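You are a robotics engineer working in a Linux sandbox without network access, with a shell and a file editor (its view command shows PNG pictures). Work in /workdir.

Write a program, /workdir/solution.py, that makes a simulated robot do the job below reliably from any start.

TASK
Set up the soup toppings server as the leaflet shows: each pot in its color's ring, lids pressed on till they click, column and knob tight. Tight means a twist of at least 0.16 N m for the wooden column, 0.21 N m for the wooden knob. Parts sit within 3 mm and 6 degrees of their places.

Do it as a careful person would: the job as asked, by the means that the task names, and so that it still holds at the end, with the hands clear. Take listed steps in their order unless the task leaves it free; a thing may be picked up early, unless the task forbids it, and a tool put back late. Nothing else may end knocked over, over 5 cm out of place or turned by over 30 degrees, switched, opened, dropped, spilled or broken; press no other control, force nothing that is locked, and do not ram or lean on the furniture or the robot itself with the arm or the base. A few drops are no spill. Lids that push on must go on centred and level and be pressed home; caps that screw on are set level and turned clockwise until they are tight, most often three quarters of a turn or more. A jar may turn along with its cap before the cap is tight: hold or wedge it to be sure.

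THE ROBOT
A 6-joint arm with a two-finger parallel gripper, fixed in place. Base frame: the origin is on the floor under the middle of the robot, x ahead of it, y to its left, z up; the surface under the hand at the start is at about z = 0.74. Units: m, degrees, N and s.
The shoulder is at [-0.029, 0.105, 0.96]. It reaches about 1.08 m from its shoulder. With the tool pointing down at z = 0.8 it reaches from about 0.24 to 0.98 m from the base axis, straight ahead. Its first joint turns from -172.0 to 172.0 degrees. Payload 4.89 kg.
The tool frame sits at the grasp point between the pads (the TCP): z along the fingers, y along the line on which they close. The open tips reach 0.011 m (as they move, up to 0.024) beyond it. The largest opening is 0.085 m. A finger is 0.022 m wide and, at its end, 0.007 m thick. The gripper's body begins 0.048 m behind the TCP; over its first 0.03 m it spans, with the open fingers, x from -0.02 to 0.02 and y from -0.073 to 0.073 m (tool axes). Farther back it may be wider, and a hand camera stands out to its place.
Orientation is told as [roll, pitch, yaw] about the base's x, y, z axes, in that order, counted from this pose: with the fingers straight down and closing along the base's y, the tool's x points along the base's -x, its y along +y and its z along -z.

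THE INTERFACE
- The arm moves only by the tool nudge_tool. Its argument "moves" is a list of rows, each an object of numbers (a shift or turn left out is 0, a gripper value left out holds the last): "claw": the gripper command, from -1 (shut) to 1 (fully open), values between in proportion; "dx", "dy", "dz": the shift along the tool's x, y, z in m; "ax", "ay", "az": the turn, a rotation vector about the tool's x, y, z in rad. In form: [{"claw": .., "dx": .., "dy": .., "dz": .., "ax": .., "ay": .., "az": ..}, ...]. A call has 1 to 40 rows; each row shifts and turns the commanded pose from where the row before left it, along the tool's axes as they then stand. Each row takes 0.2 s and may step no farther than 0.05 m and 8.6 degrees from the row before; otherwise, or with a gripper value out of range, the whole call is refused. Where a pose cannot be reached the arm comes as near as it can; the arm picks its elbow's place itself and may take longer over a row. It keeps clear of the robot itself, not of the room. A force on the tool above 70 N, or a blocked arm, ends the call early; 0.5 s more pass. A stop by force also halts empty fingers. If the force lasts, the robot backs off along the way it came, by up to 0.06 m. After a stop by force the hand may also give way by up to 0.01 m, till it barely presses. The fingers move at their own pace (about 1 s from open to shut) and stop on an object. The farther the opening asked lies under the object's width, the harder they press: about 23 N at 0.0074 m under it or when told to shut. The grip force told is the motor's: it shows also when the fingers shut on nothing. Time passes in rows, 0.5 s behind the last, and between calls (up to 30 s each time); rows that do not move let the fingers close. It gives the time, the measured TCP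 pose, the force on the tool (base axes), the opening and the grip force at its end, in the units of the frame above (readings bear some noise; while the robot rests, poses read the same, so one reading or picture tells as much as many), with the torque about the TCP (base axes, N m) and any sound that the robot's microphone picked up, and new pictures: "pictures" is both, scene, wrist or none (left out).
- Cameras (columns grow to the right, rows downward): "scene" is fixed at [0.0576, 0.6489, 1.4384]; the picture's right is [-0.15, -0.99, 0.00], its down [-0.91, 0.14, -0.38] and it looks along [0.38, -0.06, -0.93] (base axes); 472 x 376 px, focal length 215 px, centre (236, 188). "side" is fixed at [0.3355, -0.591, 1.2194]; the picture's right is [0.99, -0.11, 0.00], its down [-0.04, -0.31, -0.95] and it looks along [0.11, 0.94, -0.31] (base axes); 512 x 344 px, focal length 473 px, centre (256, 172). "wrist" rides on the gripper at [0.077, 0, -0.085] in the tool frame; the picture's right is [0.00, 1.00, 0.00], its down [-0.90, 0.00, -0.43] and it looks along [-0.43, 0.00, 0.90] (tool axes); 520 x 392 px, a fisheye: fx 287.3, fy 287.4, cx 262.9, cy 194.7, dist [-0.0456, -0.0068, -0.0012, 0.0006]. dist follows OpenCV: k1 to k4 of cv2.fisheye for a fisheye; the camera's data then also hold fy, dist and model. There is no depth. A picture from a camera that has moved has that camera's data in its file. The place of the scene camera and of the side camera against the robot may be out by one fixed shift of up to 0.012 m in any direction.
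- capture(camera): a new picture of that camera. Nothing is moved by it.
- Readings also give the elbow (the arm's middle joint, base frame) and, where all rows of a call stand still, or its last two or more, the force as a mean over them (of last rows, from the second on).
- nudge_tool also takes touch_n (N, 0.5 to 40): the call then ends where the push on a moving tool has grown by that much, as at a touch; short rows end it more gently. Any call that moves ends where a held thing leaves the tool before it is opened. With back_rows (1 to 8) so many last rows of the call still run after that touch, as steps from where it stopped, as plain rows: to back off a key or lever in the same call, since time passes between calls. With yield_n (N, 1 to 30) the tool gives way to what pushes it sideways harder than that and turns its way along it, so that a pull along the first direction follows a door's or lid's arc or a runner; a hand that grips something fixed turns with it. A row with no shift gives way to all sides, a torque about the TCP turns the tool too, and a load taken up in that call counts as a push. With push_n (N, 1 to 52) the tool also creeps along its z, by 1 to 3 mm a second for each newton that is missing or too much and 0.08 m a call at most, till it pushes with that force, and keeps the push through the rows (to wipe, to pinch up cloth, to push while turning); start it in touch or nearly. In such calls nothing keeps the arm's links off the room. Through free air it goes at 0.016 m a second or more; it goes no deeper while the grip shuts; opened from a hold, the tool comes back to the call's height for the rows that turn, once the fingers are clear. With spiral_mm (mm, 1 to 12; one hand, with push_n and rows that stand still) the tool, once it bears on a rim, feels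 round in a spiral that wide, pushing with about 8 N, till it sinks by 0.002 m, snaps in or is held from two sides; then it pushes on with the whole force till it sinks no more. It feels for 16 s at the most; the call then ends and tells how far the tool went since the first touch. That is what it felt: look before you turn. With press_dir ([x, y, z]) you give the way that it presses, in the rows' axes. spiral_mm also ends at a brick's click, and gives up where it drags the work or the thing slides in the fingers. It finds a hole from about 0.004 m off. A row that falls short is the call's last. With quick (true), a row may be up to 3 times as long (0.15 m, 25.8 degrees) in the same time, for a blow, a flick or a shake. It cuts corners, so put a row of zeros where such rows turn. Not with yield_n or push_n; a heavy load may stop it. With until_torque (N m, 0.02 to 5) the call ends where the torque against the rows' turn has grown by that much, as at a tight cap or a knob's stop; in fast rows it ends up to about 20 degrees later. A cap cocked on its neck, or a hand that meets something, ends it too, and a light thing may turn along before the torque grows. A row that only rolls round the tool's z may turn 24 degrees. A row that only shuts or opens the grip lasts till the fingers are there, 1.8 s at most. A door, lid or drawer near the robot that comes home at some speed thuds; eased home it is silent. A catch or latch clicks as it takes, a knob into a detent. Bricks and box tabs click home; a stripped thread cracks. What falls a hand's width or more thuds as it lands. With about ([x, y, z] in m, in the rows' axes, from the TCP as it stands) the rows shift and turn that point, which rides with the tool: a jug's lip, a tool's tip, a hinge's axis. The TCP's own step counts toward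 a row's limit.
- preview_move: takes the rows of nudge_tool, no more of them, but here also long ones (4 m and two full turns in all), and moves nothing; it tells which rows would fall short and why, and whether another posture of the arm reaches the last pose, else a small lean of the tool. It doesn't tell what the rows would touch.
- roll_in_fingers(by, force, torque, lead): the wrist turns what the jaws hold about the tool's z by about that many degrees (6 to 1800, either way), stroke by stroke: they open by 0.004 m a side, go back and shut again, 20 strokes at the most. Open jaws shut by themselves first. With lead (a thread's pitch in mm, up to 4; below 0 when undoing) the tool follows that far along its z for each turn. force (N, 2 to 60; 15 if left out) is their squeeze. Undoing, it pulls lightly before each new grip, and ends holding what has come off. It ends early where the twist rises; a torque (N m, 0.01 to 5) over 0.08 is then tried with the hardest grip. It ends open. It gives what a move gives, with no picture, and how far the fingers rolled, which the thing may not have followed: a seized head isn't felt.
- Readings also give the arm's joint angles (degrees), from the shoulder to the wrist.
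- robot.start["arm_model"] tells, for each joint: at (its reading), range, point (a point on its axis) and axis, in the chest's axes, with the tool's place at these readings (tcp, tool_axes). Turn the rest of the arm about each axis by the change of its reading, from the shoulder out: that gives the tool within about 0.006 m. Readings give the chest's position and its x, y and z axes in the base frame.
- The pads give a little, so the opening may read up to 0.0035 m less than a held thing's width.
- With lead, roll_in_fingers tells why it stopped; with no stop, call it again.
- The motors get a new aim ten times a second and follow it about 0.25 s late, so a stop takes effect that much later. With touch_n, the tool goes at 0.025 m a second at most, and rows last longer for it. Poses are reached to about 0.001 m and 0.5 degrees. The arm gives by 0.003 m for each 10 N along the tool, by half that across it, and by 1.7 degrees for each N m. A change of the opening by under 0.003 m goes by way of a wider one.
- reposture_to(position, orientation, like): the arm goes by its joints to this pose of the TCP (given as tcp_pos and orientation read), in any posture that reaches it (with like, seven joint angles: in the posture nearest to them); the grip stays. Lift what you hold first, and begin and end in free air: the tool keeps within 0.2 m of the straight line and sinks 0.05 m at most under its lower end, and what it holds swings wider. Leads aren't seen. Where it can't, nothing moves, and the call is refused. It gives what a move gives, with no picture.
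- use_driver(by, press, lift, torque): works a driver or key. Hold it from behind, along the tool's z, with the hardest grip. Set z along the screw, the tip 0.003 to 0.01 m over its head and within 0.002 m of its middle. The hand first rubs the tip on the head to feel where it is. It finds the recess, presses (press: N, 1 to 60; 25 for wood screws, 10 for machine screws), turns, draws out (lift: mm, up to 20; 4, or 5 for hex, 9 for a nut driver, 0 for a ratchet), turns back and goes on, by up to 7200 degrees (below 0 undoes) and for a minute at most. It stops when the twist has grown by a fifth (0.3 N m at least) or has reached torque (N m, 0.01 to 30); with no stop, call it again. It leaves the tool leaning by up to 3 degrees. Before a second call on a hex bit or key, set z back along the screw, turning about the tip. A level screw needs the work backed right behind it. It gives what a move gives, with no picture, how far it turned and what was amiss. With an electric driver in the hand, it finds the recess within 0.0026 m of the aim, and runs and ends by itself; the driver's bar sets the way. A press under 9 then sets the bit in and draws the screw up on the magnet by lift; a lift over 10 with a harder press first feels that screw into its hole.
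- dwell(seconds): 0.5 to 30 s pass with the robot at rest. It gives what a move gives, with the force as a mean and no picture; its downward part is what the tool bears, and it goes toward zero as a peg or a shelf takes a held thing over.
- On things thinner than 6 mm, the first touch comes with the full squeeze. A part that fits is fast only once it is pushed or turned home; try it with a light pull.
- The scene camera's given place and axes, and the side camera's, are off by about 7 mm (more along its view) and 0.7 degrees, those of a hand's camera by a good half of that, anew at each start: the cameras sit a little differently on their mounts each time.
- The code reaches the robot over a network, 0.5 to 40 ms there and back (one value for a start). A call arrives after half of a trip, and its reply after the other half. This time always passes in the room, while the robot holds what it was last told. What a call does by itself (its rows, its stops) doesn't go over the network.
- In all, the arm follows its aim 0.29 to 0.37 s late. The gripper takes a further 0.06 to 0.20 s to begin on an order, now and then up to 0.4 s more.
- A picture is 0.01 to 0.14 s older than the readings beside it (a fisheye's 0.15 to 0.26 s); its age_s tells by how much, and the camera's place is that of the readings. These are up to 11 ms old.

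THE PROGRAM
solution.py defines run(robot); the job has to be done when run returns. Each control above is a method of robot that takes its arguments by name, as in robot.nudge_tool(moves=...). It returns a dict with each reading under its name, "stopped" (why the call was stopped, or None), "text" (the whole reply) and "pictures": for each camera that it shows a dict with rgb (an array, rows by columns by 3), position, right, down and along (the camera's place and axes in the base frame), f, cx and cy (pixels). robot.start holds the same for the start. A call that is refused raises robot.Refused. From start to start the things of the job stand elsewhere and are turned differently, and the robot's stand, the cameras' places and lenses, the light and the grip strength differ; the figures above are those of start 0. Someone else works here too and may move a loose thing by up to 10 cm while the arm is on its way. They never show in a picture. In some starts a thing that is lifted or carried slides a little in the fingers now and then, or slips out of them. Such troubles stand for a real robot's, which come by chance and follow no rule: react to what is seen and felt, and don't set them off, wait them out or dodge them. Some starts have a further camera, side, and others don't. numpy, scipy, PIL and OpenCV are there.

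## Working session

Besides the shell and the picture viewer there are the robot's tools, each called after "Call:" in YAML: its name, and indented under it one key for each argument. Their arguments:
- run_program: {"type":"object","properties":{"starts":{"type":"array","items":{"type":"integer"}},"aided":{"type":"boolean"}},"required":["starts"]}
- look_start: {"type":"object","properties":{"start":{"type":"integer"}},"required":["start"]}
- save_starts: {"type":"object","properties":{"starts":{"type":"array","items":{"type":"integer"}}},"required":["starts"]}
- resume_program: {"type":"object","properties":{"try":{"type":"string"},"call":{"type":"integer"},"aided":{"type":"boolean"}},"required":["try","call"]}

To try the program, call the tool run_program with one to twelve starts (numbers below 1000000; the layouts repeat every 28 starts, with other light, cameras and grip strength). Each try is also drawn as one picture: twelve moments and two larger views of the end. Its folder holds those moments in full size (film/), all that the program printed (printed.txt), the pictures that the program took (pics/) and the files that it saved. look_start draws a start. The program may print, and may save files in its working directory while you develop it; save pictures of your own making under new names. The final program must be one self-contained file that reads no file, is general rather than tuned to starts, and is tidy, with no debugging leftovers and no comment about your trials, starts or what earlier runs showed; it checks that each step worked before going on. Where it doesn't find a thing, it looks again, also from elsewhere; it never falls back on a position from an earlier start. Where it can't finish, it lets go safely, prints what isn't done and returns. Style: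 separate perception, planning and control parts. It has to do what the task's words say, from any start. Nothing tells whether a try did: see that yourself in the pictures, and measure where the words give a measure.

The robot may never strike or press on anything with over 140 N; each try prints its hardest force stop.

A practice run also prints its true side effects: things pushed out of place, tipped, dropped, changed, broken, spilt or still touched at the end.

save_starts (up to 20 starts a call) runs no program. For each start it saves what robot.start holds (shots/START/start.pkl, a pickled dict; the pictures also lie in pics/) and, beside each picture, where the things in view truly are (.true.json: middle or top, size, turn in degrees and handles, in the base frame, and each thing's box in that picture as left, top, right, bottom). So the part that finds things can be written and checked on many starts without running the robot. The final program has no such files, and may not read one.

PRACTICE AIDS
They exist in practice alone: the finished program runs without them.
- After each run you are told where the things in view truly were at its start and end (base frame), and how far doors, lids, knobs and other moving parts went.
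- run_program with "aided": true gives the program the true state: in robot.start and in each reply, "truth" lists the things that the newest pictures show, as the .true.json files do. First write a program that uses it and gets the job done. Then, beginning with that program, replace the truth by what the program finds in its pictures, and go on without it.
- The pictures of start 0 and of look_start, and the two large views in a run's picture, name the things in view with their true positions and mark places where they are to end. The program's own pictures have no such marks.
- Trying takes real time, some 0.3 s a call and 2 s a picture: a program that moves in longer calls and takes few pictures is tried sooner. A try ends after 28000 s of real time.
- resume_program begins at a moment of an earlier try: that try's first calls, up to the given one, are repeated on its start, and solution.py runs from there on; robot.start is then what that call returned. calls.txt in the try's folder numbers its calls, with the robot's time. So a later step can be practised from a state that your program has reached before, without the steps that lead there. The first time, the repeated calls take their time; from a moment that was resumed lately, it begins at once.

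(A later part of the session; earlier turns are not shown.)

```bash
cd /workdir && ls && wc -l src/* && cat dbg.sh dbg_head.py build.sh
```

```text
__pycache__
build.sh
calib.pkl
dbg.sh
dbg_head.py
det.py
dev.py
devlib.py
e1.py
e2.py
e3.py
e4.py
e5.py
e6.py
e7.py
exp.sh
exp_head.py
geo.py
hand.py
mont.py
pics
runs
shots
sol.py
solution.py
src
start0
t_dark.py
t_dark2.py
t_dark3.py
t_plan.py
t_surv.py
v
   21 src/a_head.py
  166 src/b_geometry.py
  135 src/c_parts.py
  255 src/d_camera.py
  510 src/e_find.py
   81 src/g_kinematics.py
  238 src/h_planner.py
  108 src/i_control.py
  139 src/k_lookout.py
  354 src/m_task.py
 2007 total
#!/bin/bash
cd /workdir; ./build.sh; cat dbg_head.py >> solution.py; python3 -m py_compile solution.py


# ---- development wrapper
import pickle, time, traceback
class LogRobot:
    def __init__(s,r): s.r=r; s.start=r.start; s.Refused=r.Refused; s.n=0; s.f=open('trace.txt','w'); s.pics=0; s.t0=time.time()
    def __getattr__(s,name):
        def f(**kw):
            import sys
            d=getattr(s.r,name)(**kw); s.n+=1
            fr=sys._getframe(1); st=[]
            while fr and fr.f_code.co_name not in ('run','_run'):
                st.append(fr.f_code.co_name); fr=fr.f_back
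            st=[x for x in st if x not in('call','run_rows','<lambda>','<listcomp>')][:4][::-1]
            o={k:v for k,v in kw.items() if k not in('moves','pictures')}
            if d.get('pictures'):
                s.pics+=1
            print(f"#{s.n} t{d['t']} {'>'.join(st)} r{len(kw.get('moves',[]))} {o if o else ''} {d['tcp_pos']} {d['orientation']} F{d.get('mean force',d['force'])} T{d['ft_torque']} w{d['gripper_width']}",'PIC' if d.get('pictures') else '',(d['stopped'] or '').split(';')[0].replace('the force on the tool changed by as much as was asked','touch'),d.get('heard') or '',file=s.f,flush=True)
            return d
        return f
import builtins
def print(*a,**k):
    if 'file' in k: return builtins.print(*a,**k)
    builtins.print('   >>',*a,file=ROBOT.f,flush=True)
    if not (isinstance(a[0],str) and a[0].isupper()) and not str(a[0]).startswith('Done'): builtins.print(f'#{ROBOT.n}',*a)
def dump(name,*things):
    import zlib
    def pack(x):
        if isinstance(x,View): return ('view',cv2.imencode('.png',x.rgb)[1],{k:v for k,v in x.__dict__.items() if k not in('rgb','image','free')})
        if isinstance(x,Part): return ('part',{k:pack(v) for k,v in x.__dict__.items()})
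        if isinstance(x,Scene): return ('scene',x.server,x.leaflet,[pack(dataclasses.replace(p,views=[])) for p in x.parts],[p for _,p in x.fixtures],x.clearings)
        if isinstance(x,list): return [pack(y) for y in x]
        return x
    pickle.dump([pack(t) for t in things],open(f'd{ROBOT.n:04d}_{name}.pkl','wb'))
_examine=examine
def examine(part,views,scene):
    dump('examine',part,views,scene); s=_examine(part,views,scene)
    print('EXAMINE',part.name,np.round(place_of(part.pose),4),'NONE' if s is None else f'{np.round((place_of(s.pose)-place_of(part.pose))*1000,1)} t{tilt_of(s.pose):.0f} m{s.match:.2f}')
    return s
_measure_hold=measure_hold
def measure_hold(part,hold,view):
    dump('hold',part,hold,view); h,m=_measure_hold(part,hold,view)
    print('HOLD',part.name,np.round((place_of(h)-place_of(hold))*1000,1),f'{angle_between(h[:3,2],hold[:3,2]):.1f} m{m:.2f}')
    return h,m
_detect=detect
def detect(kind,views,plan,scene,count,without=None,fallen=False):
    if kind=='pot' or without is not None or len(scene.parts)>=17 and kind!='knob' or any(p.placed for p in scene.parts): dump('detect_'+kind,views,scene,without)
    f=_detect(kind,views,plan,scene,count,without,fallen)
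    print('DETECT',kind,count,[f'{np.round(place_of(p.pose),3)} t{tilt_of(p.pose):.0f} m{p.match:.2f}' for p in f])
    return f
_measure_seated=measure_seated
def measure_seated(part,seat,views,others):
    dump('seated',part,seat,views); return _measure_seated(part,seat,views,others)
_choose=Planner.choose_grip
def _choose_grip(self,part,seat,present,shunned=(),on_server=True):
    import sys
    g=_choose(self,part,seat,present,shunned,on_server)
    if sys._getframe(1).f_code.co_name=='take': print('GRIP',part.name,g and f'cost {g.cost:.1f} pitch {angle_between(g.tool[:3,2],-UP):.0f} open {g.opening:.3f} turn {yaw_of(g.turn):.0f}')
    return g
Planner.choose_grip=_choose_grip
_run=run
def run(robot):
    global ROBOT
    ROBOT=LogRobot(robot)
    try: _run(ROBOT)
    except Exception: builtins.print(traceback.format_exc()[-1200:])
    builtins.print(f'calls {ROBOT.n} pics {ROBOT.pics} cpu {time.process_time():.0f} wall {time.time()-ROBOT.t0:.0f}')
#!/bin/bash
cd /workdir; cat src/[a-z]_*.py > solution.py; cp solution.py sol.py
```

```bash
cd /workdir && cat src/a_head.py src/b_geometry.py src/c_parts.py
```

```text
"""Assembles the soup toppings server in the leaflet's order.

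Parts of this file:
  geometry     poses and the shapes of the parts
  perception   finding and measuring the parts in the pictures
  planning     grasps, view points and clearances
  control      arm and gripper moves
  task         the assembly steps, each with its checks

Lengths are in metres, angles in degrees, poses are 4 x 4 matrices in the base frame.
"""
import copy
import dataclasses
import functools
import itertools

import cv2
import numpy as np
from scipy.optimize import linear_sum_assignment
from scipy.spatial.transform import Rotation


# ======================================================================================
# Geometry
# ======================================================================================

UP = np.array([0.0, 0.0, 1.0])


def unit(v):
    v = np.asarray(v, float)
    return v / np.maximum(np.linalg.norm(v, axis=-1, keepdims=True), 1e-12)


def wrap(angle, period=360.0):
    return (angle + period / 2) % period - period / 2


def heading(angle):
    return np.array([np.cos(np.radians(angle)), np.sin(np.radians(angle)), 0.0])


def bearing(v):
    return float(np.degrees(np.arctan2(v[1], v[0])))


def angle_between(a, b):
    return float(np.degrees(np.arccos(np.clip(unit(a) @ unit(b), -1, 1))))


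def frame(position=(0, 0, 0), axes=None):
    pose = np.eye(4)
    pose[:3, 3] = position
    if axes is not None:
        pose[:3, :3] = axes
    return pose


def shift(x=0.0, y=0.0, z=0.0):
    return frame((x, y, z))


def turn(axis, angle):
    return frame(axes=Rotation.from_euler(axis, angle, degrees=True).as_matrix())


def swing(a, b):
    """The smallest rotation matrix that takes direction a to direction b."""
    return Rotation.from_rotvec(unit(np.cross(a, b)) * np.radians(angle_between(a, b))).as_matrix()


def inverse(pose):
    return frame(-pose[:3, :3].T @ pose[:3, 3], pose[:3, :3].T)


def apply(pose, points):
    return np.asarray(points, float) @ pose[:3, :3].T + pose[:3, 3]


def place_of(pose):
    return pose[:3, 3].copy()


def tilt_of(pose):
    return angle_between(pose[:3, 2], UP)


def yaw_of(pose):
    return bearing(pose[:3, 0])


def moved(pose, offset):
    """The pose shifted along the base's axes."""
    return frame(pose[:3, 3] + offset, pose[:3, :3])


def flat_distance(a, b):
    return float(np.hypot(*(np.asarray(a)[:2] - np.asarray(b)[:2])))


def circle(radius, height=0.0, count=24):
    return np.array([radius * heading(360 * i / count) + height * UP for i in range(count)])


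class Shape:
    """A solid of revolution, given by its outline (radius, height) in millimetres.

    rims are the outline's corners that show as circles; sides are the outline's
    segments that show as silhouettes. Both default to all of them.
    """

    CELL = 0.00025
    MARGIN = 0.1

    def __init__(self, outline, rims=None, sides=None):
        self.outline = np.array(outline, float) / 1000
        count = len(outline)
        self.rims = [i for i in range(count) if outline[i][0] > 0] if rims is None else rims
        rising = [i for i in range(count - 1) if outline[i + 1][1] > outline[i][1] and outline[i][0] > 0]
        self.sides = rising if sides is None else sides
        self.radius, self.height = self.outline.max(axis=0)
        self.foot = self.outline[:, 1].min()
        self.hull = np.concatenate([circle(r, h, 16) for r, h in self.outline])
        cells = (self.outline - (0, self.foot - self.MARGIN)) / self.CELL
        air = np.ones((cells.max(axis=0) + self.MARGIN / self.CELL)[::-1].astype(int), np.uint8)
        cv2.fillPoly(air, [np.round(cells * 16).astype(np.int32)], 0, shift=4)
        self.field = cv2.distanceTransform(air, cv2.DIST_L2, cv2.DIST_MASK_PRECISE) * self.CELL

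    def distance(self, points):
        """How far points in the solid's own frame are from it: 0 inside, MARGIN or more if far."""
        r = (np.hypot(points[..., 0], points[..., 1]) / self.CELL + 0.5).astype(int)
        h = ((points[..., 2] - self.foot + self.MARGIN) / self.CELL + 0.5).astype(int)
        rows, cols = self.field.shape
        return self.field[np.clip(h, 0, rows - 1), np.minimum(r, cols - 1)]

    def hides(self, points, eye):
        """Which points the solid hides from the eye (all in the solid's own frame)."""
        rays = unit(eye - points)
        middle = np.array([0, 0, (self.height + self.foot) / 2])
        reach = np.hypot(self.radius, self.height - middle[2])
        along = np.sum((middle - points) * rays, axis=1)
        half = np.sqrt(np.maximum(reach ** 2 - np.sum((middle - points) ** 2, axis=1) + along ** 2, 0))
        near = (half > 0) & (along + half > 0)
        start = np.maximum(along - half, 0)[near, None]
        steps = start + ((along + half)[near, None] - start) * np.linspace(0, 1, 48) ** 1.4
        hidden = np.zeros(len(points), bool)
        hidden[near] = self.distance(points[near, None] + steps[..., None] * rays[near, None]).min(axis=1) == 0
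        return hidden

    def edges(self, eye, spacing):
        """Points on the edges as seen from the eye, with their tangents and outward directions."""
        found = []
        for i in self.rims:
            r, h = self.outline[i]
            a = np.linspace(0, 2 * np.pi, max(12, int(2 * np.pi * r / spacing)), endpoint=False)
            radial = np.c_[np.cos(a), np.sin(a), 0 * a]
            before = unit(self.outline[i] - self.outline[i - 1])
            after = unit(self.outline[(i + 1) % len(self.outline)] - self.outline[i])
            out_h, out_r = unit(before + after) * (-1, 1)
            found.append((r * radial + h * UP, np.cross(UP, radial), out_r * radial + abs(out_h) * UP))
        for i in self.sides:
            (r0, h0), (r1, h1) = self.outline[i], self.outline[i + 1]
            slope = (r1 - r0) / (h1 - h0)
            cosine = (r0 + slope * (eye[2] - h0)) / max(np.hypot(eye[0], eye[1]), 1e-9)
            count = int(np.hypot(r1 - r0, h1 - h0) / spacing)
            if abs(cosine) > 0.95 or count < 1:
                continue
            h = h0 + (h1 - h0) * (np.arange(count)[:, None] + 0.5) / count
            for sign in (-1, 1):
                radial = heading(bearing(eye) + sign * np.degrees(np.arccos(cosine)))
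                ones = np.ones((count, 1))
                found.append(((r0 + slope * (h - h0)) * radial + h * UP,
                              ones * unit(slope * radial + UP), ones * unit(radial - slope * UP)))
        return [np.concatenate(column) for column in zip(*found)]


def tube(inner, outer, height, **options):
    return Shape([(inner, 0), (outer, 0), (outer, height), (inner, height)], **options)


def body_of(shape):
    """A body is a list of shapes, each with its pose in the body."""
    return [(shape, np.eye(4))]


def solids_of(body, pose):
    return [(shape, pose @ local) for shape, local in body]


# ======================================================================================
# The parts and the scene
# ======================================================================================

# The server's frame lies in the middle of its top, with x toward the yellow ring.
# In the leaflet the pots' labels face its -y, and the spoons' bowls spread along its x.
TABLE_GUESS = 0.74
BOARD = 0.008
SLAB_HEIGHT = 0.022
SLAB = Shape([(0, -22), (113, -22), (113, -1), (112.2, 0), (0, 0)], rims=[3], sides=[])
STUD = Shape([(0, 0), (2.5, 0), (2.5, 10), (0, 10)], rims=[], sides=[])
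RING = tube(26, 29.3, 10)
SOCKET = tube(6.2, 8.5, 28, rims=[2, 3])
RING_PLACES = [shift(*0.0732 * heading(60 * i)) for i in range(6)]
SOCKET_PLACES = [shift(*0.0982 * heading(90 + 120 * i)) for i in range(3)]
SERVER = body_of(SLAB) + body_of(STUD) + [(RING, p) for p in RING_PLACES] + [(SOCKET, p) for p in SOCKET_PLACES]
HUES = {"yellow": 42, "green": 112, "red": 359, "blue": 216, "orange": 22, "purple": 288}

# Each part's frame lies in the middle of its foot.
SHAPES = {
    "pot": Shape([(0, 0), (25, 0), (25, 47), (22.6, 48), (22.6, 42), (0, 42)], rims=[1, 2, 3], sides=[1]),
    "lid": Shape([(26, 0), (29.3, 0), (29.3, 10), (28.6, 11.3), (17.7, 11.3), (17.7, 9.5), (26, 9.5)], rims=[1, 3, 4]),
    "column": Shape([(0, 0), (12, 0), (12, 105), (2.5, 105), (2.5, 121), (0, 121)], rims=[1, 2, 4]),
    "dish": Shape([(3.3, 0), (34, 0), (50, 22), (46, 22), (30, 4), (3.3, 4)], rims=[2, 3, 4, 5], sides=[]),
    "knob": Shape([(0, 0), (9, 0), (9, 20), (14, 27), (14, 41), (9, 46), (0, 46)], rims=[1, 3, 4, 5]),
    "spoon": Shape([(0, 0), (4.4, 0), (4.4, 66), (2, 68), (2, 84), (11.5, 93), (11.5, 106), (0, 115)],
                   rims=[1], sides=[1, 3]),
}
COUNTS = {"pot": 6, "lid": 6, "dish": 1, "column": 1, "spoon": 3, "knob": 1}
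LID_SEAT = 0.0402
STACK_SEATS = {"column": 0.0, "dish": 0.105, "knob": 0.109}
THREAD_PITCH = 0.001
HOLDER = tube(6.3, 8.8, 28, rims=[1, 2, 3], sides=[1])
LABEL_ARC = 118.0
BOWL_HEIGHT, BOWL_AXES = 0.0995, np.array([(0.0115, 0, 0), (0, 0, 0.0155), (0, 0, 0)])

# The leaflet's frame lies in the middle of its lower edge, with x pointing behind it.
LEAFLET_WIDTH, LEAFLET_LENGTH = 0.42, 0.305
LEAFLET_SLOPE = turn("y", 29.0)[:3, 2]


@dataclasses.dataclass(eq=False)
class Part:
    kind: str
    pose: np.ndarray
    colour: str = ""
    views: list = dataclasses.field(default_factory=list)
    match: float = 0.0
    in_holder: bool = False
    placed: bool = False

    @property
    def name(self):
        return f"{self.colour} {self.kind}".strip()

    @property
    def shape(self):
        return SHAPES[self.kind]

    @property
    def body(self):
        return body_of(self.shape) + (body_of(HOLDER) if self.in_holder else [])

    @property
    def middle(self):
        return apply(self.pose, self.shape.height / 2 * UP)

    @property
    def lowest(self):
        return apply(self.pose, self.shape.hull)[:, 2].min()

    @property
    def lying(self):
        return tilt_of(self.pose) > 45


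@dataclasses.dataclass
class Scene:
    """What is known of the things on the table."""
    server: np.ndarray
    leaflet: np.ndarray = None
    parts: list = dataclasses.field(default_factory=list)
    fixtures: list = dataclasses.field(default_factory=list)
    clearings: list = dataclasses.field(default_factory=list)

    @property
    def table(self):
        return self.server[2, 3] - SLAB_HEIGHT

    def all_of(self, kind):
        return [part for part in self.parts if part.kind == kind]

    def loose(self, kind):
        return [part for part in self.all_of(kind) if not part.placed]

    def move_server(self, pose):
        for part in self.parts:
            if part.placed:
                part.pose = pose @ inverse(self.server) @ part.pose
        self.server = pose

    def solids(self, without=None):
        found = solids_of(SERVER, self.server)
        for part in self.parts:
            if part is not without:
                found += solids_of(part.body, part.pose)
        return found + self.fixtures

    def leaflet_distance(self, points):
        """How far points are from the leaflet, which stands like a tent."""
        if self.leaflet is None:
            return np.full(points.shape[:-1], np.inf)
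        x, y, z = np.moveaxis(apply(inverse(self.leaflet), points), -1, 0)
        back, _, top = LEAFLET_LENGTH * LEAFLET_SLOPE
        face = (np.abs(x - back) - back) * LEAFLET_SLOPE[2] + z * LEAFLET_SLOPE[0]
        return np.hypot(np.maximum(np.maximum(face, z - top), 0), np.maximum(np.abs(y) - LEAFLET_WIDTH / 2, 0))


def fingertip_reach(opening):
    """How far the fingertips stand beyond the TCP; they advance as the linkage closes."""
    return float(np.interp(opening, [0, 0.024, 0.049, 0.058, 0.07, 0.085],
                           [0.0243, 0.0240, 0.0212, 0.0193, 0.0162, 0.0108]))


def gripper_boxes(opening):
    """Boxes (low corner, high corner) in the tool frame that cover what the gripper hides."""
    half, tip = opening / 2, fingertip_reach(opening)
    boxes = [((-0.038, -0.04, -0.14), (0.038, 0.04, -0.095)), ((-0.021, -0.073, -0.095), (0.021, 0.073, -0.05))]
    for y0, y1, x, z0, z1 in ((half + 0.0005, half + 0.009, 0.012, tip - 0.04, tip + 0.001),
                              (half + 0.002, half + 0.016, 0.012, tip - 0.04, tip - 0.006),
                              (half * 0.7, half + 0.033, 0.017, -0.06, tip - 0.038)):
        boxes += [((-x, y0, z0), (x, y1, z1)), ((-x, -y1, z0), (x, -y0, z1))]
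    return np.array(boxes)
```

```bash
cd /workdir && cat src/i_control.py src/k_lookout.py
```

```text
# ======================================================================================
# Control
# ======================================================================================

class Trouble(Exception):
    """A step did not work."""


class Dropped(Trouble):
    """The held part has left the fingers."""


class Arm:
    """Moves the tool, and keeps the newest readings."""

    MAX_ROWS = 40

    def __init__(self, robot):
        self.robot = robot
        self.kinematics = Kinematics(robot.start)
        self.reading = robot.start
        self.mount = np.eye(4)
        self.sounds = ""

    @property
    def pose(self):
        axes = Rotation.from_euler("xyz", self.reading["orientation"], degrees=True).as_matrix()
        return frame(self.reading["tcp_pos"], axes) @ POINTING_DOWN

    @property
    def opening(self):
        return self.reading["gripper_width"]

    def call(self, name, **arguments):
        """Runs one control; returns why it was stopped, or None."""
        self.reading = getattr(self.robot, name)(**arguments)
        self.sounds += str(self.reading.get("heard") or "")
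        if "left the tool" in (self.reading["stopped"] or ""):
            raise Dropped("the part slipped out of the fingers")
        return self.reading["stopped"]

    def run_rows(self, rows, **options):
        for first in range(0, len(rows), self.MAX_ROWS):
            if self.call("nudge_tool", moves=rows[first:first + self.MAX_ROWS], **options):
                break
        return self.reading["stopped"]

    def move(self, *targets, step=0.045, twist=8.0, opening=None, rest=1, **options):
        """Goes from the measured pose through the targets, pausing at each."""
        rows = []
        for start, target in zip((self.pose, *targets), targets):
            poses = self.kinematics.line(start, target, step, twist)
            for change in np.linalg.inv(poses[:-1]) @ poses[1:]:
                values = np.r_[place_of(change), Rotation.from_matrix(change[:3, :3]).as_rotvec()]
                rows.append(dict(zip(("dx", "dy", "dz", "ax", "ay", "az"), map(float, values))))
            rows += [{} for _ in range(rest)]
        if opening is not None:
            rows[0]["claw"] = self.claw(opening)
        return self.run_rows(rows, **options)

    def slide(self, offset, step=0.002, **options):
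        """Shifts the tool along the base's axes, on top of whatever it presses with."""
        count = int(np.ceil(np.linalg.norm(offset) / step + 1e-9))
        row = dict(zip(("dx", "dy", "dz"), map(float, self.pose[:3, :3].T @ offset / count)))
        return self.run_rows([dict(row) for _ in range(count)], **options)

    def settle(self, target, point=(0, 0, 0), within=0.0004, **options):
        """Goes to the target, and corrects till a point of the tool stands over its place."""
        stopped = self.move(target, step=0.01, **options)
        for _ in range(6):
            error = apply(target, point) - apply(self.pose, point)
            if stopped or (np.hypot(*error[:2]) < within and abs(error[2]) < 0.001):
                break
            stopped = self.slide(0.6 * error, **options)
        return stopped

    def roll(self, angle, pace=23.0, **options):
        """Rolls the tool about its z, by up to pace degrees a row; a positive angle screws in."""
        count = int(np.ceil(abs(angle) / pace + 1e-9))
        return self.run_rows([{"az": float(np.radians(angle / count))} for _ in range(count)], **options)

    @staticmethod
    def claw(opening):
        return float(np.clip(2 * opening / FULL_OPENING - 1, -1, 1))

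    def set_opening(self, opening):
        self.run_rows([{"claw": self.claw(opening)}])
        return self.opening

    def force(self):
        """The mean force on the tool at rest."""
        self.call("dwell", seconds=0.8)
        return np.array(self.reading.get("mean force", self.reading["force"]), float)

    def twist(self, count):
        """The mean of so many readings of the torque against screwing in, the newest reading first."""
        values = [self.reading["ft_torque"][2]]
        while len(values) < count:
            self.call("dwell", seconds=0.5)
            values.append(self.reading["ft_torque"][2])
        return float(np.mean(values))

    def view(self):
        """The hand camera's picture, once the arm has come to rest."""
        self.run_rows([{}], pictures="wrist")
        return View(self.reading["pictures"]["wrist"], self.pose, self.opening, self.mount)


# ======================================================================================
# Task: looking round
# ======================================================================================

SURVEY_HEIGHT = 1.06
# Distance from the robot, and bearing from the server's.
SURVEY_STOPS = [(0.45, -14), (0.45, -44), (0.68, -46), (0.80, -32), (0.80, -15),
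                (0.80, 15), (0.80, 32), (0.68, 46), (0.45, 44), (0.45, 14)]
# Yaw from the server's bearing, pitch, roll and distance.
CALIBRATION_STOPS = [(-110, 10, 0, 0.29), (-50, 25, 0, 0.25), (0, -10, 0, 0.27), (0, 10, 20, 0.28),
                     (50, 25, 0, 0.30), (110, 10, -15, 0.26)]


class Lookout:
    """Takes the hand, with its camera, from place to place, and keeps the scene up to date."""

    def __init__(self, arm):
        self.arm = arm
        self.scene = Scene(shift(*arm.pose[:2, 3], TABLE_GUESS + SLAB_HEIGHT))
        self.planner = Planner(arm.kinematics, self.scene)
        self.held = self.hold = None    # the part in the hand, and its pose in the tool frame

    def bearing_of(self, point):
        return bearing(point - self.arm.kinematics.origin)

    def travel(self, goal, opening=None):
        """Goes to the goal by a clear way; the last leg starts afresh from the measured pose."""
        widest = max(self.arm.opening, opening or 0.0)
        corners = self.planner.route(self.arm.pose, goal, widest, self.held, self.hold)
        if corners is None:
            raise Trouble("no clear way for the hand")
        corners = [pose for pose, before in zip(corners, [self.arm.pose] + corners)
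                   if not np.allclose(pose, before, atol=1e-4)] or [goal]
        stopped = len(corners) > 1 and self.arm.move(*corners[:-1], opening=opening)
        if stopped or self.arm.move(goal, step=0.035, opening=opening):
            raise Trouble(f"the hand was stopped on its way: {self.arm.reading['stopped']}")
        if self.held and self.arm.opening < HANDLING[self.held.kind].width - 0.004:
            raise Dropped("the fingers are empty")

    def look_from(self, pose, opening=None):
        self.travel(pose, opening)
        return self.arm.view()

    def look_at(self, point, stops):
        """Views of the point; each stop is a yaw from its bearing, a pitch, a roll and a distance."""
        opening, views = None if self.held else FULL_OPENING, []
        for yaw, pitch, roll, distance in stops:
            pose = self.planner.viewpoint(point, self.bearing_of(point) + yaw, distance, FULL_OPENING, pitch, roll)
            if pose is not None:
                views.append(self.look_from(pose, opening))
        return views

    def high_pose(self, distance, direction, yaw=0.0, height=SURVEY_HEIGHT):
        xy = (self.arm.kinematics.origin + distance * heading(direction))[:2]
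        return tool_pose((*xy, height), direction + yaw)

    def sweep(self, yaw=0.0, height=SURVEY_HEIGHT):
        """Views of the whole table."""
        middle = self.bearing_of(place_of(self.scene.server))
        poses = [self.high_pose(distance, middle + aside, yaw, height) for distance, aside in SURVEY_STOPS]
        return [self.look_from(pose, FULL_OPENING) for pose in poses if self.planner.is_free(pose, FULL_OPENING)]

    def sweeps(self):
        """Ever new sets of views of the table, lower than the first and from other sides."""
        for yaw, height in ((35, 0.96), (-35, 0.98), (0, 0.93)):
            yield self.sweep(yaw, height)

    def spot_server(self, guess):
        """The server's rough pose, sought from high up: first where it is guessed, then farther round."""
        for aside, distance in ((0, 0.5), (0, 0.62), (-30, 0.5), (30, 0.5), (60, 0.5), (-60, 0.5)):
            view = self.look_from(self.high_pose(distance, self.bearing_of(guess) + aside))
            pose, score = find_server(view, self.scene.table)
            if score > 0.15:
                return pose
        raise Trouble("the server is not to be seen")

    def survey(self):
        """Finds the server, the leaflet and the parts, and fits the hand camera's mount."""
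        arm, scene = self.arm, self.scene
        guess, _ = find_server(View(arm.robot.start["pictures"]["scene"]), TABLE_GUESS)
        arm.move(raised(arm.pose, max(SURVEY_HEIGHT - arm.pose[2, 3], 0)), opening=FULL_OPENING)
        scene.server = self.spot_server(place_of(arm.pose if guess is None else guess))
        views = self.sweep()
        facing = self.bearing_of(place_of(scene.server))
        scene.leaflet = find_leaflet(views, scene.server, facing)
        scene.server = fit_server(scene.server, showing(views, scene.server), ())
        views += self.look_at(place_of(scene.server), CALIBRATION_STOPS)
        scene.server, arm.mount = calibrate(scene.server, showing(views, scene.server))
        for view in views:
            view.mount = arm.mount
        scene.leaflet = find_leaflet(views, scene.server, facing)
        if not self.add_parts(views, COUNTS):
            self.add_parts(views + next(self.sweeps()), COUNTS)

    def add_parts(self, views, kinds):
        """Looks in the views for the parts that are not yet known; returns whether all are known now."""
        scene = self.scene
        plan = Plan(place_of(scene.server), 0.72)
        for kind in kinds:
            missing = COUNTS[kind] - len(scene.all_of(kind))
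            if missing:
                scene.parts += detect(kind, views, plan, scene, missing, fallen=kind == "knob")
                if kind == "pot":
                    name_colours(scene)
        return all(len(scene.all_of(kind)) == COUNTS[kind] for kind in kinds)

    def need_all(self, kind):
        """Makes sure that all the parts of this kind are known."""
        if len(self.scene.all_of(kind)) < COUNTS[kind] and not any(self.add_parts(v, [kind]) for v in self.sweeps()):
            raise Trouble(f"a {kind} is not to be seen")

    def search(self, part, near):
        """Finds a part anew that is not where it was: first round the given place, then on the whole table."""
        spot = np.r_[near[:2], self.scene.table]
        nearby = self.look_at(spot, [(-45, 0, 0, 0.32), (0, 5, 0, 0.36), (45, 0, 0, 0.32), (0, -15, 0, 0.30)])
        plans = Plan(spot, 0.2), Plan(place_of(self.scene.server), 0.72)
        for views, plan in zip(itertools.chain([nearby], self.sweeps()), (plans[0], *[plans[1]] * 3)):
            found = detect(part.kind, views, plan, self.scene, 1, without=part, fallen=True)
            if found and (part.kind != "pot" or has_colour(found[0], part.colour, self.scene.solids(part))):
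                part.pose, part.views, part.in_holder = found[0].pose, found[0].views, found[0].in_holder
                return
        raise Trouble(f"the {part.name} is not to be seen")

    def check_server(self, view):
        """Whether the server is still where it was; if not, it is measured anew."""
        scene = self.scene

        def others():
            held = solids_of(self.held.body, self.arm.pose @ self.hold) if self.held else []
            return [solid for part in scene.parts if part.placed for solid in solids_of(part.body, part.pose)] + held

        if server_is_at(scene.server, view, others()):
            return True
        scene.move_server(self.spot_server(place_of(scene.server)))
        views = self.look_at(place_of(scene.server), [(-50, 10, 0, 0.36), (0, 0, 0, 0.34), (50, 10, 0, 0.36)])
        scene.move_server(fit_server(scene.server, views, others()))
        return False
```

```bash
cd /workdir && cat src/m_task.py
```

```text
# ======================================================================================
# Task: handling the parts
# ======================================================================================

# Where a part is tried, one place after the other, if it does not go in at once.
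SEARCH_PATTERN = [np.zeros(3)] + [r * heading(a) for r, first in ((0.001, 0), (0.002, 30))
                                  for a in first + np.array([0, 180, 60, 240, 120, 300])]


class Fitter(Lookout):
    """Takes a part, sets it in its place, and makes sure that it sits there."""

    ATTEMPTS = 6

    def install(self, part, seat_in_server):
        """Brings the part to its seat, which is given in the server's frame."""
        for attempt in range(self.ATTEMPTS):
            try:
                turned = self.pick_up(part, self.scene.server @ seat_in_server)
                self.set_in(seat_in_server @ turned)
                if self.check_seated(part):
                    return
                print(f"The {part.name} does not sit right; taking it again.")
            except Dropped:
                print(f"The {part.name} slipped out of the fingers; looking for it.")
                self.held = self.hold = None
                part.pose = shift(*self.arm.pose[:2, 3], self.scene.table)
                self.search(part, place_of(part.pose))
        raise Trouble(f"the {part.name} does not stay in its place")

    def pick_up(self, part, seat):
        """Takes the part so that it can go to its seat; returns how it will be turned there."""
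        for _ in range(3):
            grip = self.take(part, seat, on_server=True)
            if grip:
                return grip.turn
            clearing = self.planner.choose_clearing(part)
            grip = None if clearing is None else self.take(part, clearing, on_server=False)
            if not grip:
                break
            self.set_down(clearing @ grip.turn)
        raise Trouble(f"the {part.name} cannot be gripped where it is")

    def take(self, part, seat, on_server):
        """Grips and lifts the part; returns the grip, or None if none suits the seat."""
        shunned = []
        for _ in range(self.ATTEMPTS):
            grip = self.planner.choose_grip(part, seat, self.arm.pose, shunned, on_server)
            if grip and not self.inspect(part, grip):
                print(f"The {part.name} is not where it was; looking for it.")
                self.search(part, part.middle)
                continue
            grip = self.planner.choose_grip(part, seat, self.arm.pose, shunned, on_server)
            if not grip:
                return None
            if self.grasp(part, part.pose @ grip.tool, grip.opening):
                self.lift(part, grip)
                return grip
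            shunned.append(self.arm.pose[:3, 1])
        raise Trouble(f"the fingers get no hold on the {part.name}")

    def inspect(self, part, grip):
        """Measures the part from close by; returns whether it is still there."""
        approach = part.pose @ grip.tool @ shift(z=-STANDOFF)
        poses = self.planner.beside(approach, grip.opening, self.arm.pose), approach
        wide = max(grip.opening, 0.06)
        views = [self.look_from(pose, wide if self.planner.is_free(pose, wide) else grip.opening)
                 for pose in poses if pose is not None]
        seen = examine(part, views, self.scene)
        if seen is None:
            return False
        part.pose, part.views = seen.pose, seen.views
        if part.kind == "spoon" and not part.lying:
            part.pose = read_bowl(part, views)
        if part.kind == "pot" and not part.lying:
            part.pose, _ = read_label(part, part.views, self.scene.solids(part))
        return True

    def grasp(self, part, tool, opening):
        """Goes down to the tool pose and shuts the fingers; returns whether they hold the part."""
        arm, approach = self.arm, tool @ shift(z=-STANDOFF)
        self.travel(approach, opening)
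        arm.move(tool @ shift(z=-0.005), step=0.005, touch_n=3) or arm.settle(tool, within=0.0009, touch_n=4)
        if np.linalg.norm(place_of(arm.pose) - place_of(tool)) < 0.0022:
            if -0.004 < arm.set_opening(0) - HANDLING[part.kind].width < 0.003:
                return True
            arm.set_opening(opening)
        arm.move(approach, step=0.015)
        return False

    def lift(self, part, grip):
        """Takes the gripped part straight up; the pads have centred it between them."""
        off = apply(inverse(self.arm.pose), place_of(part.pose @ grip.tool))
        self.held, self.hold = part, moved(inverse(grip.tool), off * (1, 0, 1))
        if part.in_holder:
            self.scene.fixtures += solids_of(body_of(HOLDER), part.pose)
        elif part.shape.radius > 0.02 and tilt_of(part.pose) < 1 and part.lowest < self.scene.table + 0.002:
            self.scene.clearings.append(shift(*part.pose[:2, 3], self.scene.table))
        part.in_holder = part.placed = False
        part.views = []
        self.arm.move(raised(self.arm.pose, LIFT), step=0.012)

    def hover(self, seat, height):
        """Brings the held part over the seat and measures how it sits in the fingers; returns the view."""
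        view = self.look_from(raised(seat, height) @ inverse(self.hold))
        self.hold, match = measure_hold(self.held, self.hold, view)
        return view

    def gap_over(self, seat):
        return (self.arm.pose @ self.hold)[2, 3] - seat[2, 3]

    def sink(self, seat, force=3.0):
        """Lowers the held part till it meets something; returns how far over the seat it then is."""
        self.arm.slide(-(max(self.gap_over(seat), 0) + 0.002 + 0.0004 * force) * UP, touch_n=force)
        return self.gap_over(seat)

    def aim_at(self, seat, height):
        self.arm.settle(raised(seat, height) @ inverse(self.hold), point=place_of(self.hold), touch_n=5)

    def set_down(self, place):
        """Stands the held part on a free place of the table."""
        part = self.held
        self.hover(place, HOVER + 0.02)
        self.aim_at(place, 0.005)
        self.sink(place)
        self.let_go(place)
        part.views = []

    def let_go(self, pose):
        """Opens the fingers and draws the hand back; the part is left at the given pose."""
        part, self.held, self.hold = self.held, None, None
        part.pose = pose
        self.arm.set_opening(HANDLING[part.kind].release)
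        self.withdraw()

    def withdraw(self):
        self.arm.move(self.arm.pose @ shift(z=-STANDOFF), step=0.018)

    def set_in(self, seat_in_server):
        """Sets the held part into its seat, fastens it as it needs, and lets go."""
        part, handling = self.held, HANDLING[self.held.kind]
        for _ in range(4):
            seat = self.scene.server @ seat_in_server
            if self.check_server(self.hover(seat, handling.entry + HOVER)) and self.insert(seat):
                break
            self.arm.move(raised(self.arm.pose, HOVER), step=0.012)
        else:
            raise Trouble(f"the {part.name} does not go into its place")
        part.pose = seat
        if handling.tight:
            self.screw_down(seat)
        if part.kind == "lid":
            self.sink(seat, force=10.0)
        self.let_go(seat)
        if part.kind == "lid" and "snap" not in self.arm.sounds:
            self.press_lid(part)
        part.placed = True

    def insert(self, seat):
        """Lowers the held part into its seat, feeling for the way in; returns whether it got there."""
        arm, handling = self.arm, HANDLING[self.held.kind]
        arm.sounds = ""
        for offset in SEARCH_PATTERN:
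            self.aim_at(moved(seat, offset), handling.entry + 0.003)
            unloaded = arm.force()
            gap = self.sink(seat)
            if gap > handling.entry - 0.0025 and handling.tight:
                arm.run_rows([{}, {}, {}], push_n=8, spiral_mm=3)
                gap = self.gap_over(seat)
            if gap < handling.entry - 0.0025:
                break
        else:
            return False
        for _ in range(6):
            if gap < handling.thread + 0.0013 or self.held.kind == "lid":
                return True
            aside = (arm.force() - unloaded) * (1, 1, 0)
            arm.slide(0.0003 * aside * min(1.0, 3.0 / np.linalg.norm(aside)) + 0.0005 * UP)
            gap = self.sink(seat)
        return gap < handling.thread + 0.003

    def press_lid(self, lid):
        """Presses a lid home with both fingertips on its rim."""
        opening = 0.04
        tips = shift(z=lid.shape.height) @ POINTING_DOWN @ shift(z=-fingertip_reach(opening))
        tool = min(lid.pose @ TURNS @ tips, key=lambda pose: abs(self.arm.kinematics.roll(pose)))
        self.travel(raised(tool, 0.03), opening)
        self.arm.settle(raised(tool, 0.009), within=0.001)
        self.arm.slide(-0.02 * UP, touch_n=25)
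        self.withdraw()

    def check_seated(self, part):
        """Whether pictures show the part on its seat; its pose is then the measured one."""
        seat, others = part.pose, self.scene.solids(part)
        views = [self.arm.view()]
        for stops in ([(40, -10, 0, 0.24)], [(-40, -10, 0, 0.24)], []):
            pose, match = measure_seated(part, seat, views, others)
            off = np.linalg.norm(apply(pose, part.shape.height / 2 * UP) - apply(seat, part.shape.height / 2 * UP))
            print("SEATED", part.name, np.round(place_of(inverse(seat) @ pose) * 1000, 1), round(tilt_of(pose), 1), round(match, 2))
            if match > LOOKS[part.kind].match and off < 0.0022 and tilt_of(pose) < 3:
                part.pose, part.views = shift(*pose[:2, 3], seat[2, 3]) @ turn("z", yaw_of(seat)), views
                return True
            views += self.look_at(part.middle, stops)
        part.pose, part.placed = pose, False
        return False

    def regrip(self, part, angle):
        """Takes the standing part anew, upright, so that the hand can roll by as much of the angle as may be."""
        arm = self.arm
        tool = self.planner.choose_stroke(part, angle)
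        arm.set_opening(HANDLING[part.kind].width + 0.014)
        arm.roll(arm.kinematics.roll(tool) - arm.kinematics.roll(arm.pose))
        arm.settle(tool, within=0.0005)
        unloaded = arm.twist(2)
        if abs(arm.set_opening(0) - HANDLING[part.kind].width) > 0.004:
            raise Trouble(f"the fingers get no hold on the {part.name}")
        self.hold = inverse(arm.pose) @ part.pose
        return unloaded

    def screw_down(self, seat):
        """Turns the held part down its thread, stroke by stroke, and then tight."""
        arm, part, handling = self.arm, self.held, HANDLING[self.held.kind]
        turned = 0.0
        for stroke in range(14):
            part.pose = raised(seat, max(handling.thread - turned / 360 * THREAD_PITCH, 0))
            if stroke or angle_between(arm.pose[:3, 2], -UP) > 2:
                self.regrip(part, 360)
                arm.slide(-THREAD_PITCH * UP)
            before = arm.kinematics.roll(arm.pose)
            stopped = arm.roll(self.planner.roll_room(part, arm.pose, 360), until_torque=0.1)
            turned += arm.kinematics.roll(arm.pose) - before
            if stopped and turned > 0.5 * 360 * handling.thread / THREAD_PITCH:
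                part.pose = seat
                if self.tighten(part):
                    return
        raise Trouble(f"the {part.name} does not get tight")

    def tighten(self, part):
        """Twists in small steps till the wrist feels well over the twist that makes the part tight."""
        arm, tight = self.arm, HANDLING[part.kind].tight
        unloaded, most = self.regrip(part, 180), 0.0
        arm.roll(90, pace=3, until_torque=tight)
        for _ in range(30):
            twist = arm.twist(1) - unloaded
            if twist > tight:
                twist = arm.twist(5) - unloaded
                most = max(most, twist)
                if twist > tight + 0.06:
                    break
            arm.roll(2.5)
        print("TIGHT", part.name, round(most, 3), round(unloaded, 3))
        return most > tight + 0.02

    def face_label(self, pot):
        """Turns a pot in its ring till its label faces the way that the leaflet shows."""
        ahead = yaw_of(self.scene.server) + 90 - self.bearing_of(pot.middle)
        for _ in range(3):
            views = list(pot.views)
            for aside in (0, 60, -60, 180):
                pose, margin = read_label(pot, views, self.scene.solids(pot))
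                if margin > 4:
                    break
                views += self.look_at(pot.middle, [(wrap(ahead + aside), -10, 0, 0.2)])
            pose, margin = read_label(pot, views, self.scene.solids(pot))
            error = wrap(yaw_of(pose) - yaw_of(self.scene.server))
            print("LABEL", pot.name, round(error, 1), round(margin, 1), len(views))
            if abs(error) < 3.5 or margin < 1:
                return
            tool = self.planner.choose_stroke(pot, error)
            if not self.grasp(pot, tool, HANDLING["pot"].width + 0.01):
                return
            self.arm.roll(self.planner.roll_room(pot, tool, error), pace=10)
            self.arm.set_opening(HANDLING["pot"].release)
            self.withdraw()
            if not self.check_seated(pot):
                raise Trouble(f"the {pot.name} has left its ring")


# ======================================================================================
# Task: the leaflet's steps
# ======================================================================================

class Assembly(Fitter):
    """The steps of the leaflet, in its order."""

    def easiest(self, kind, seat_of):
        """Of the loose parts of this kind, the one that can be gripped best."""
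        def cost(part):
            grip = self.planner.choose_grip(part, self.scene.server @ seat_of(part), self.arm.pose)
            return grip.cost if grip else np.inf

        self.need_all(kind)
        return min(self.scene.loose(kind), key=cost)

    def set_pots(self):
        def ring_of(pot):
            return RING_PLACES[list(HUES).index(pot.colour)]

        for _ in range(COUNTS["pot"]):
            pot = self.easiest("pot", ring_of)
            self.install(pot, ring_of(pot))
            self.face_label(pot)

    def press_on_lids(self):
        for pot in self.scene.all_of("pot"):
            seat = inverse(self.scene.server) @ raised(pot.pose, LID_SEAT)
            self.install(self.easiest("lid", lambda _: seat), seat)

    def stack(self, kind):
        self.need_all(kind)
        self.install(self.scene.all_of(kind)[0], shift(z=STACK_SEATS[kind]))

    def set_spoons(self):
        for socket in SOCKET_PLACES:
            self.install(self.easiest("spoon", lambda _: socket), socket)

    def steps(self):
        return [("finding the parts", self.survey),
                ("the pots in their rings", self.set_pots),
                ("the lids on the pots", self.press_on_lids),
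                ("the column", lambda: self.stack("column")),
                ("the dish", lambda: self.stack("dish")),
                ("the knob", lambda: self.stack("knob")),
                ("the spoons in their sockets", self.set_spoons)]

    def stand_clear(self):
        """Sets down whatever is in the hand, and takes the hand up and away from the server."""
        if self.held:
            on_its_thread = HANDLING[self.held.kind].tight and self.gap_over(self.held.pose) < 0.015
            clearing = None if on_its_thread else self.planner.choose_clearing(self.held)
            if clearing is None:
                self.sink(shift(z=self.scene.table))
                self.let_go(self.arm.pose @ self.hold)
            else:
                self.set_down(clearing @ turn("z", yaw_of(self.arm.pose @ self.hold)))
        self.travel(self.high_pose(0.42, self.bearing_of(place_of(self.scene.server))))


def run(robot):
    job = Assembly(Arm(robot))
    steps = job.steps()
    for done, (name, step) in enumerate(steps):
        try:
            step()
        except (Trouble, robot.Refused) as trouble:
            print(f"Stopped: {trouble}. Not done: {', '.join(name for name, _ in steps[done:])}.")
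            break
        print(f"Done: {name}.")
    try:
        job.stand_clear()
    except (Trouble, robot.Refused) as trouble:
        print(f"The hand could not be taken clear: {trouble}.")
```

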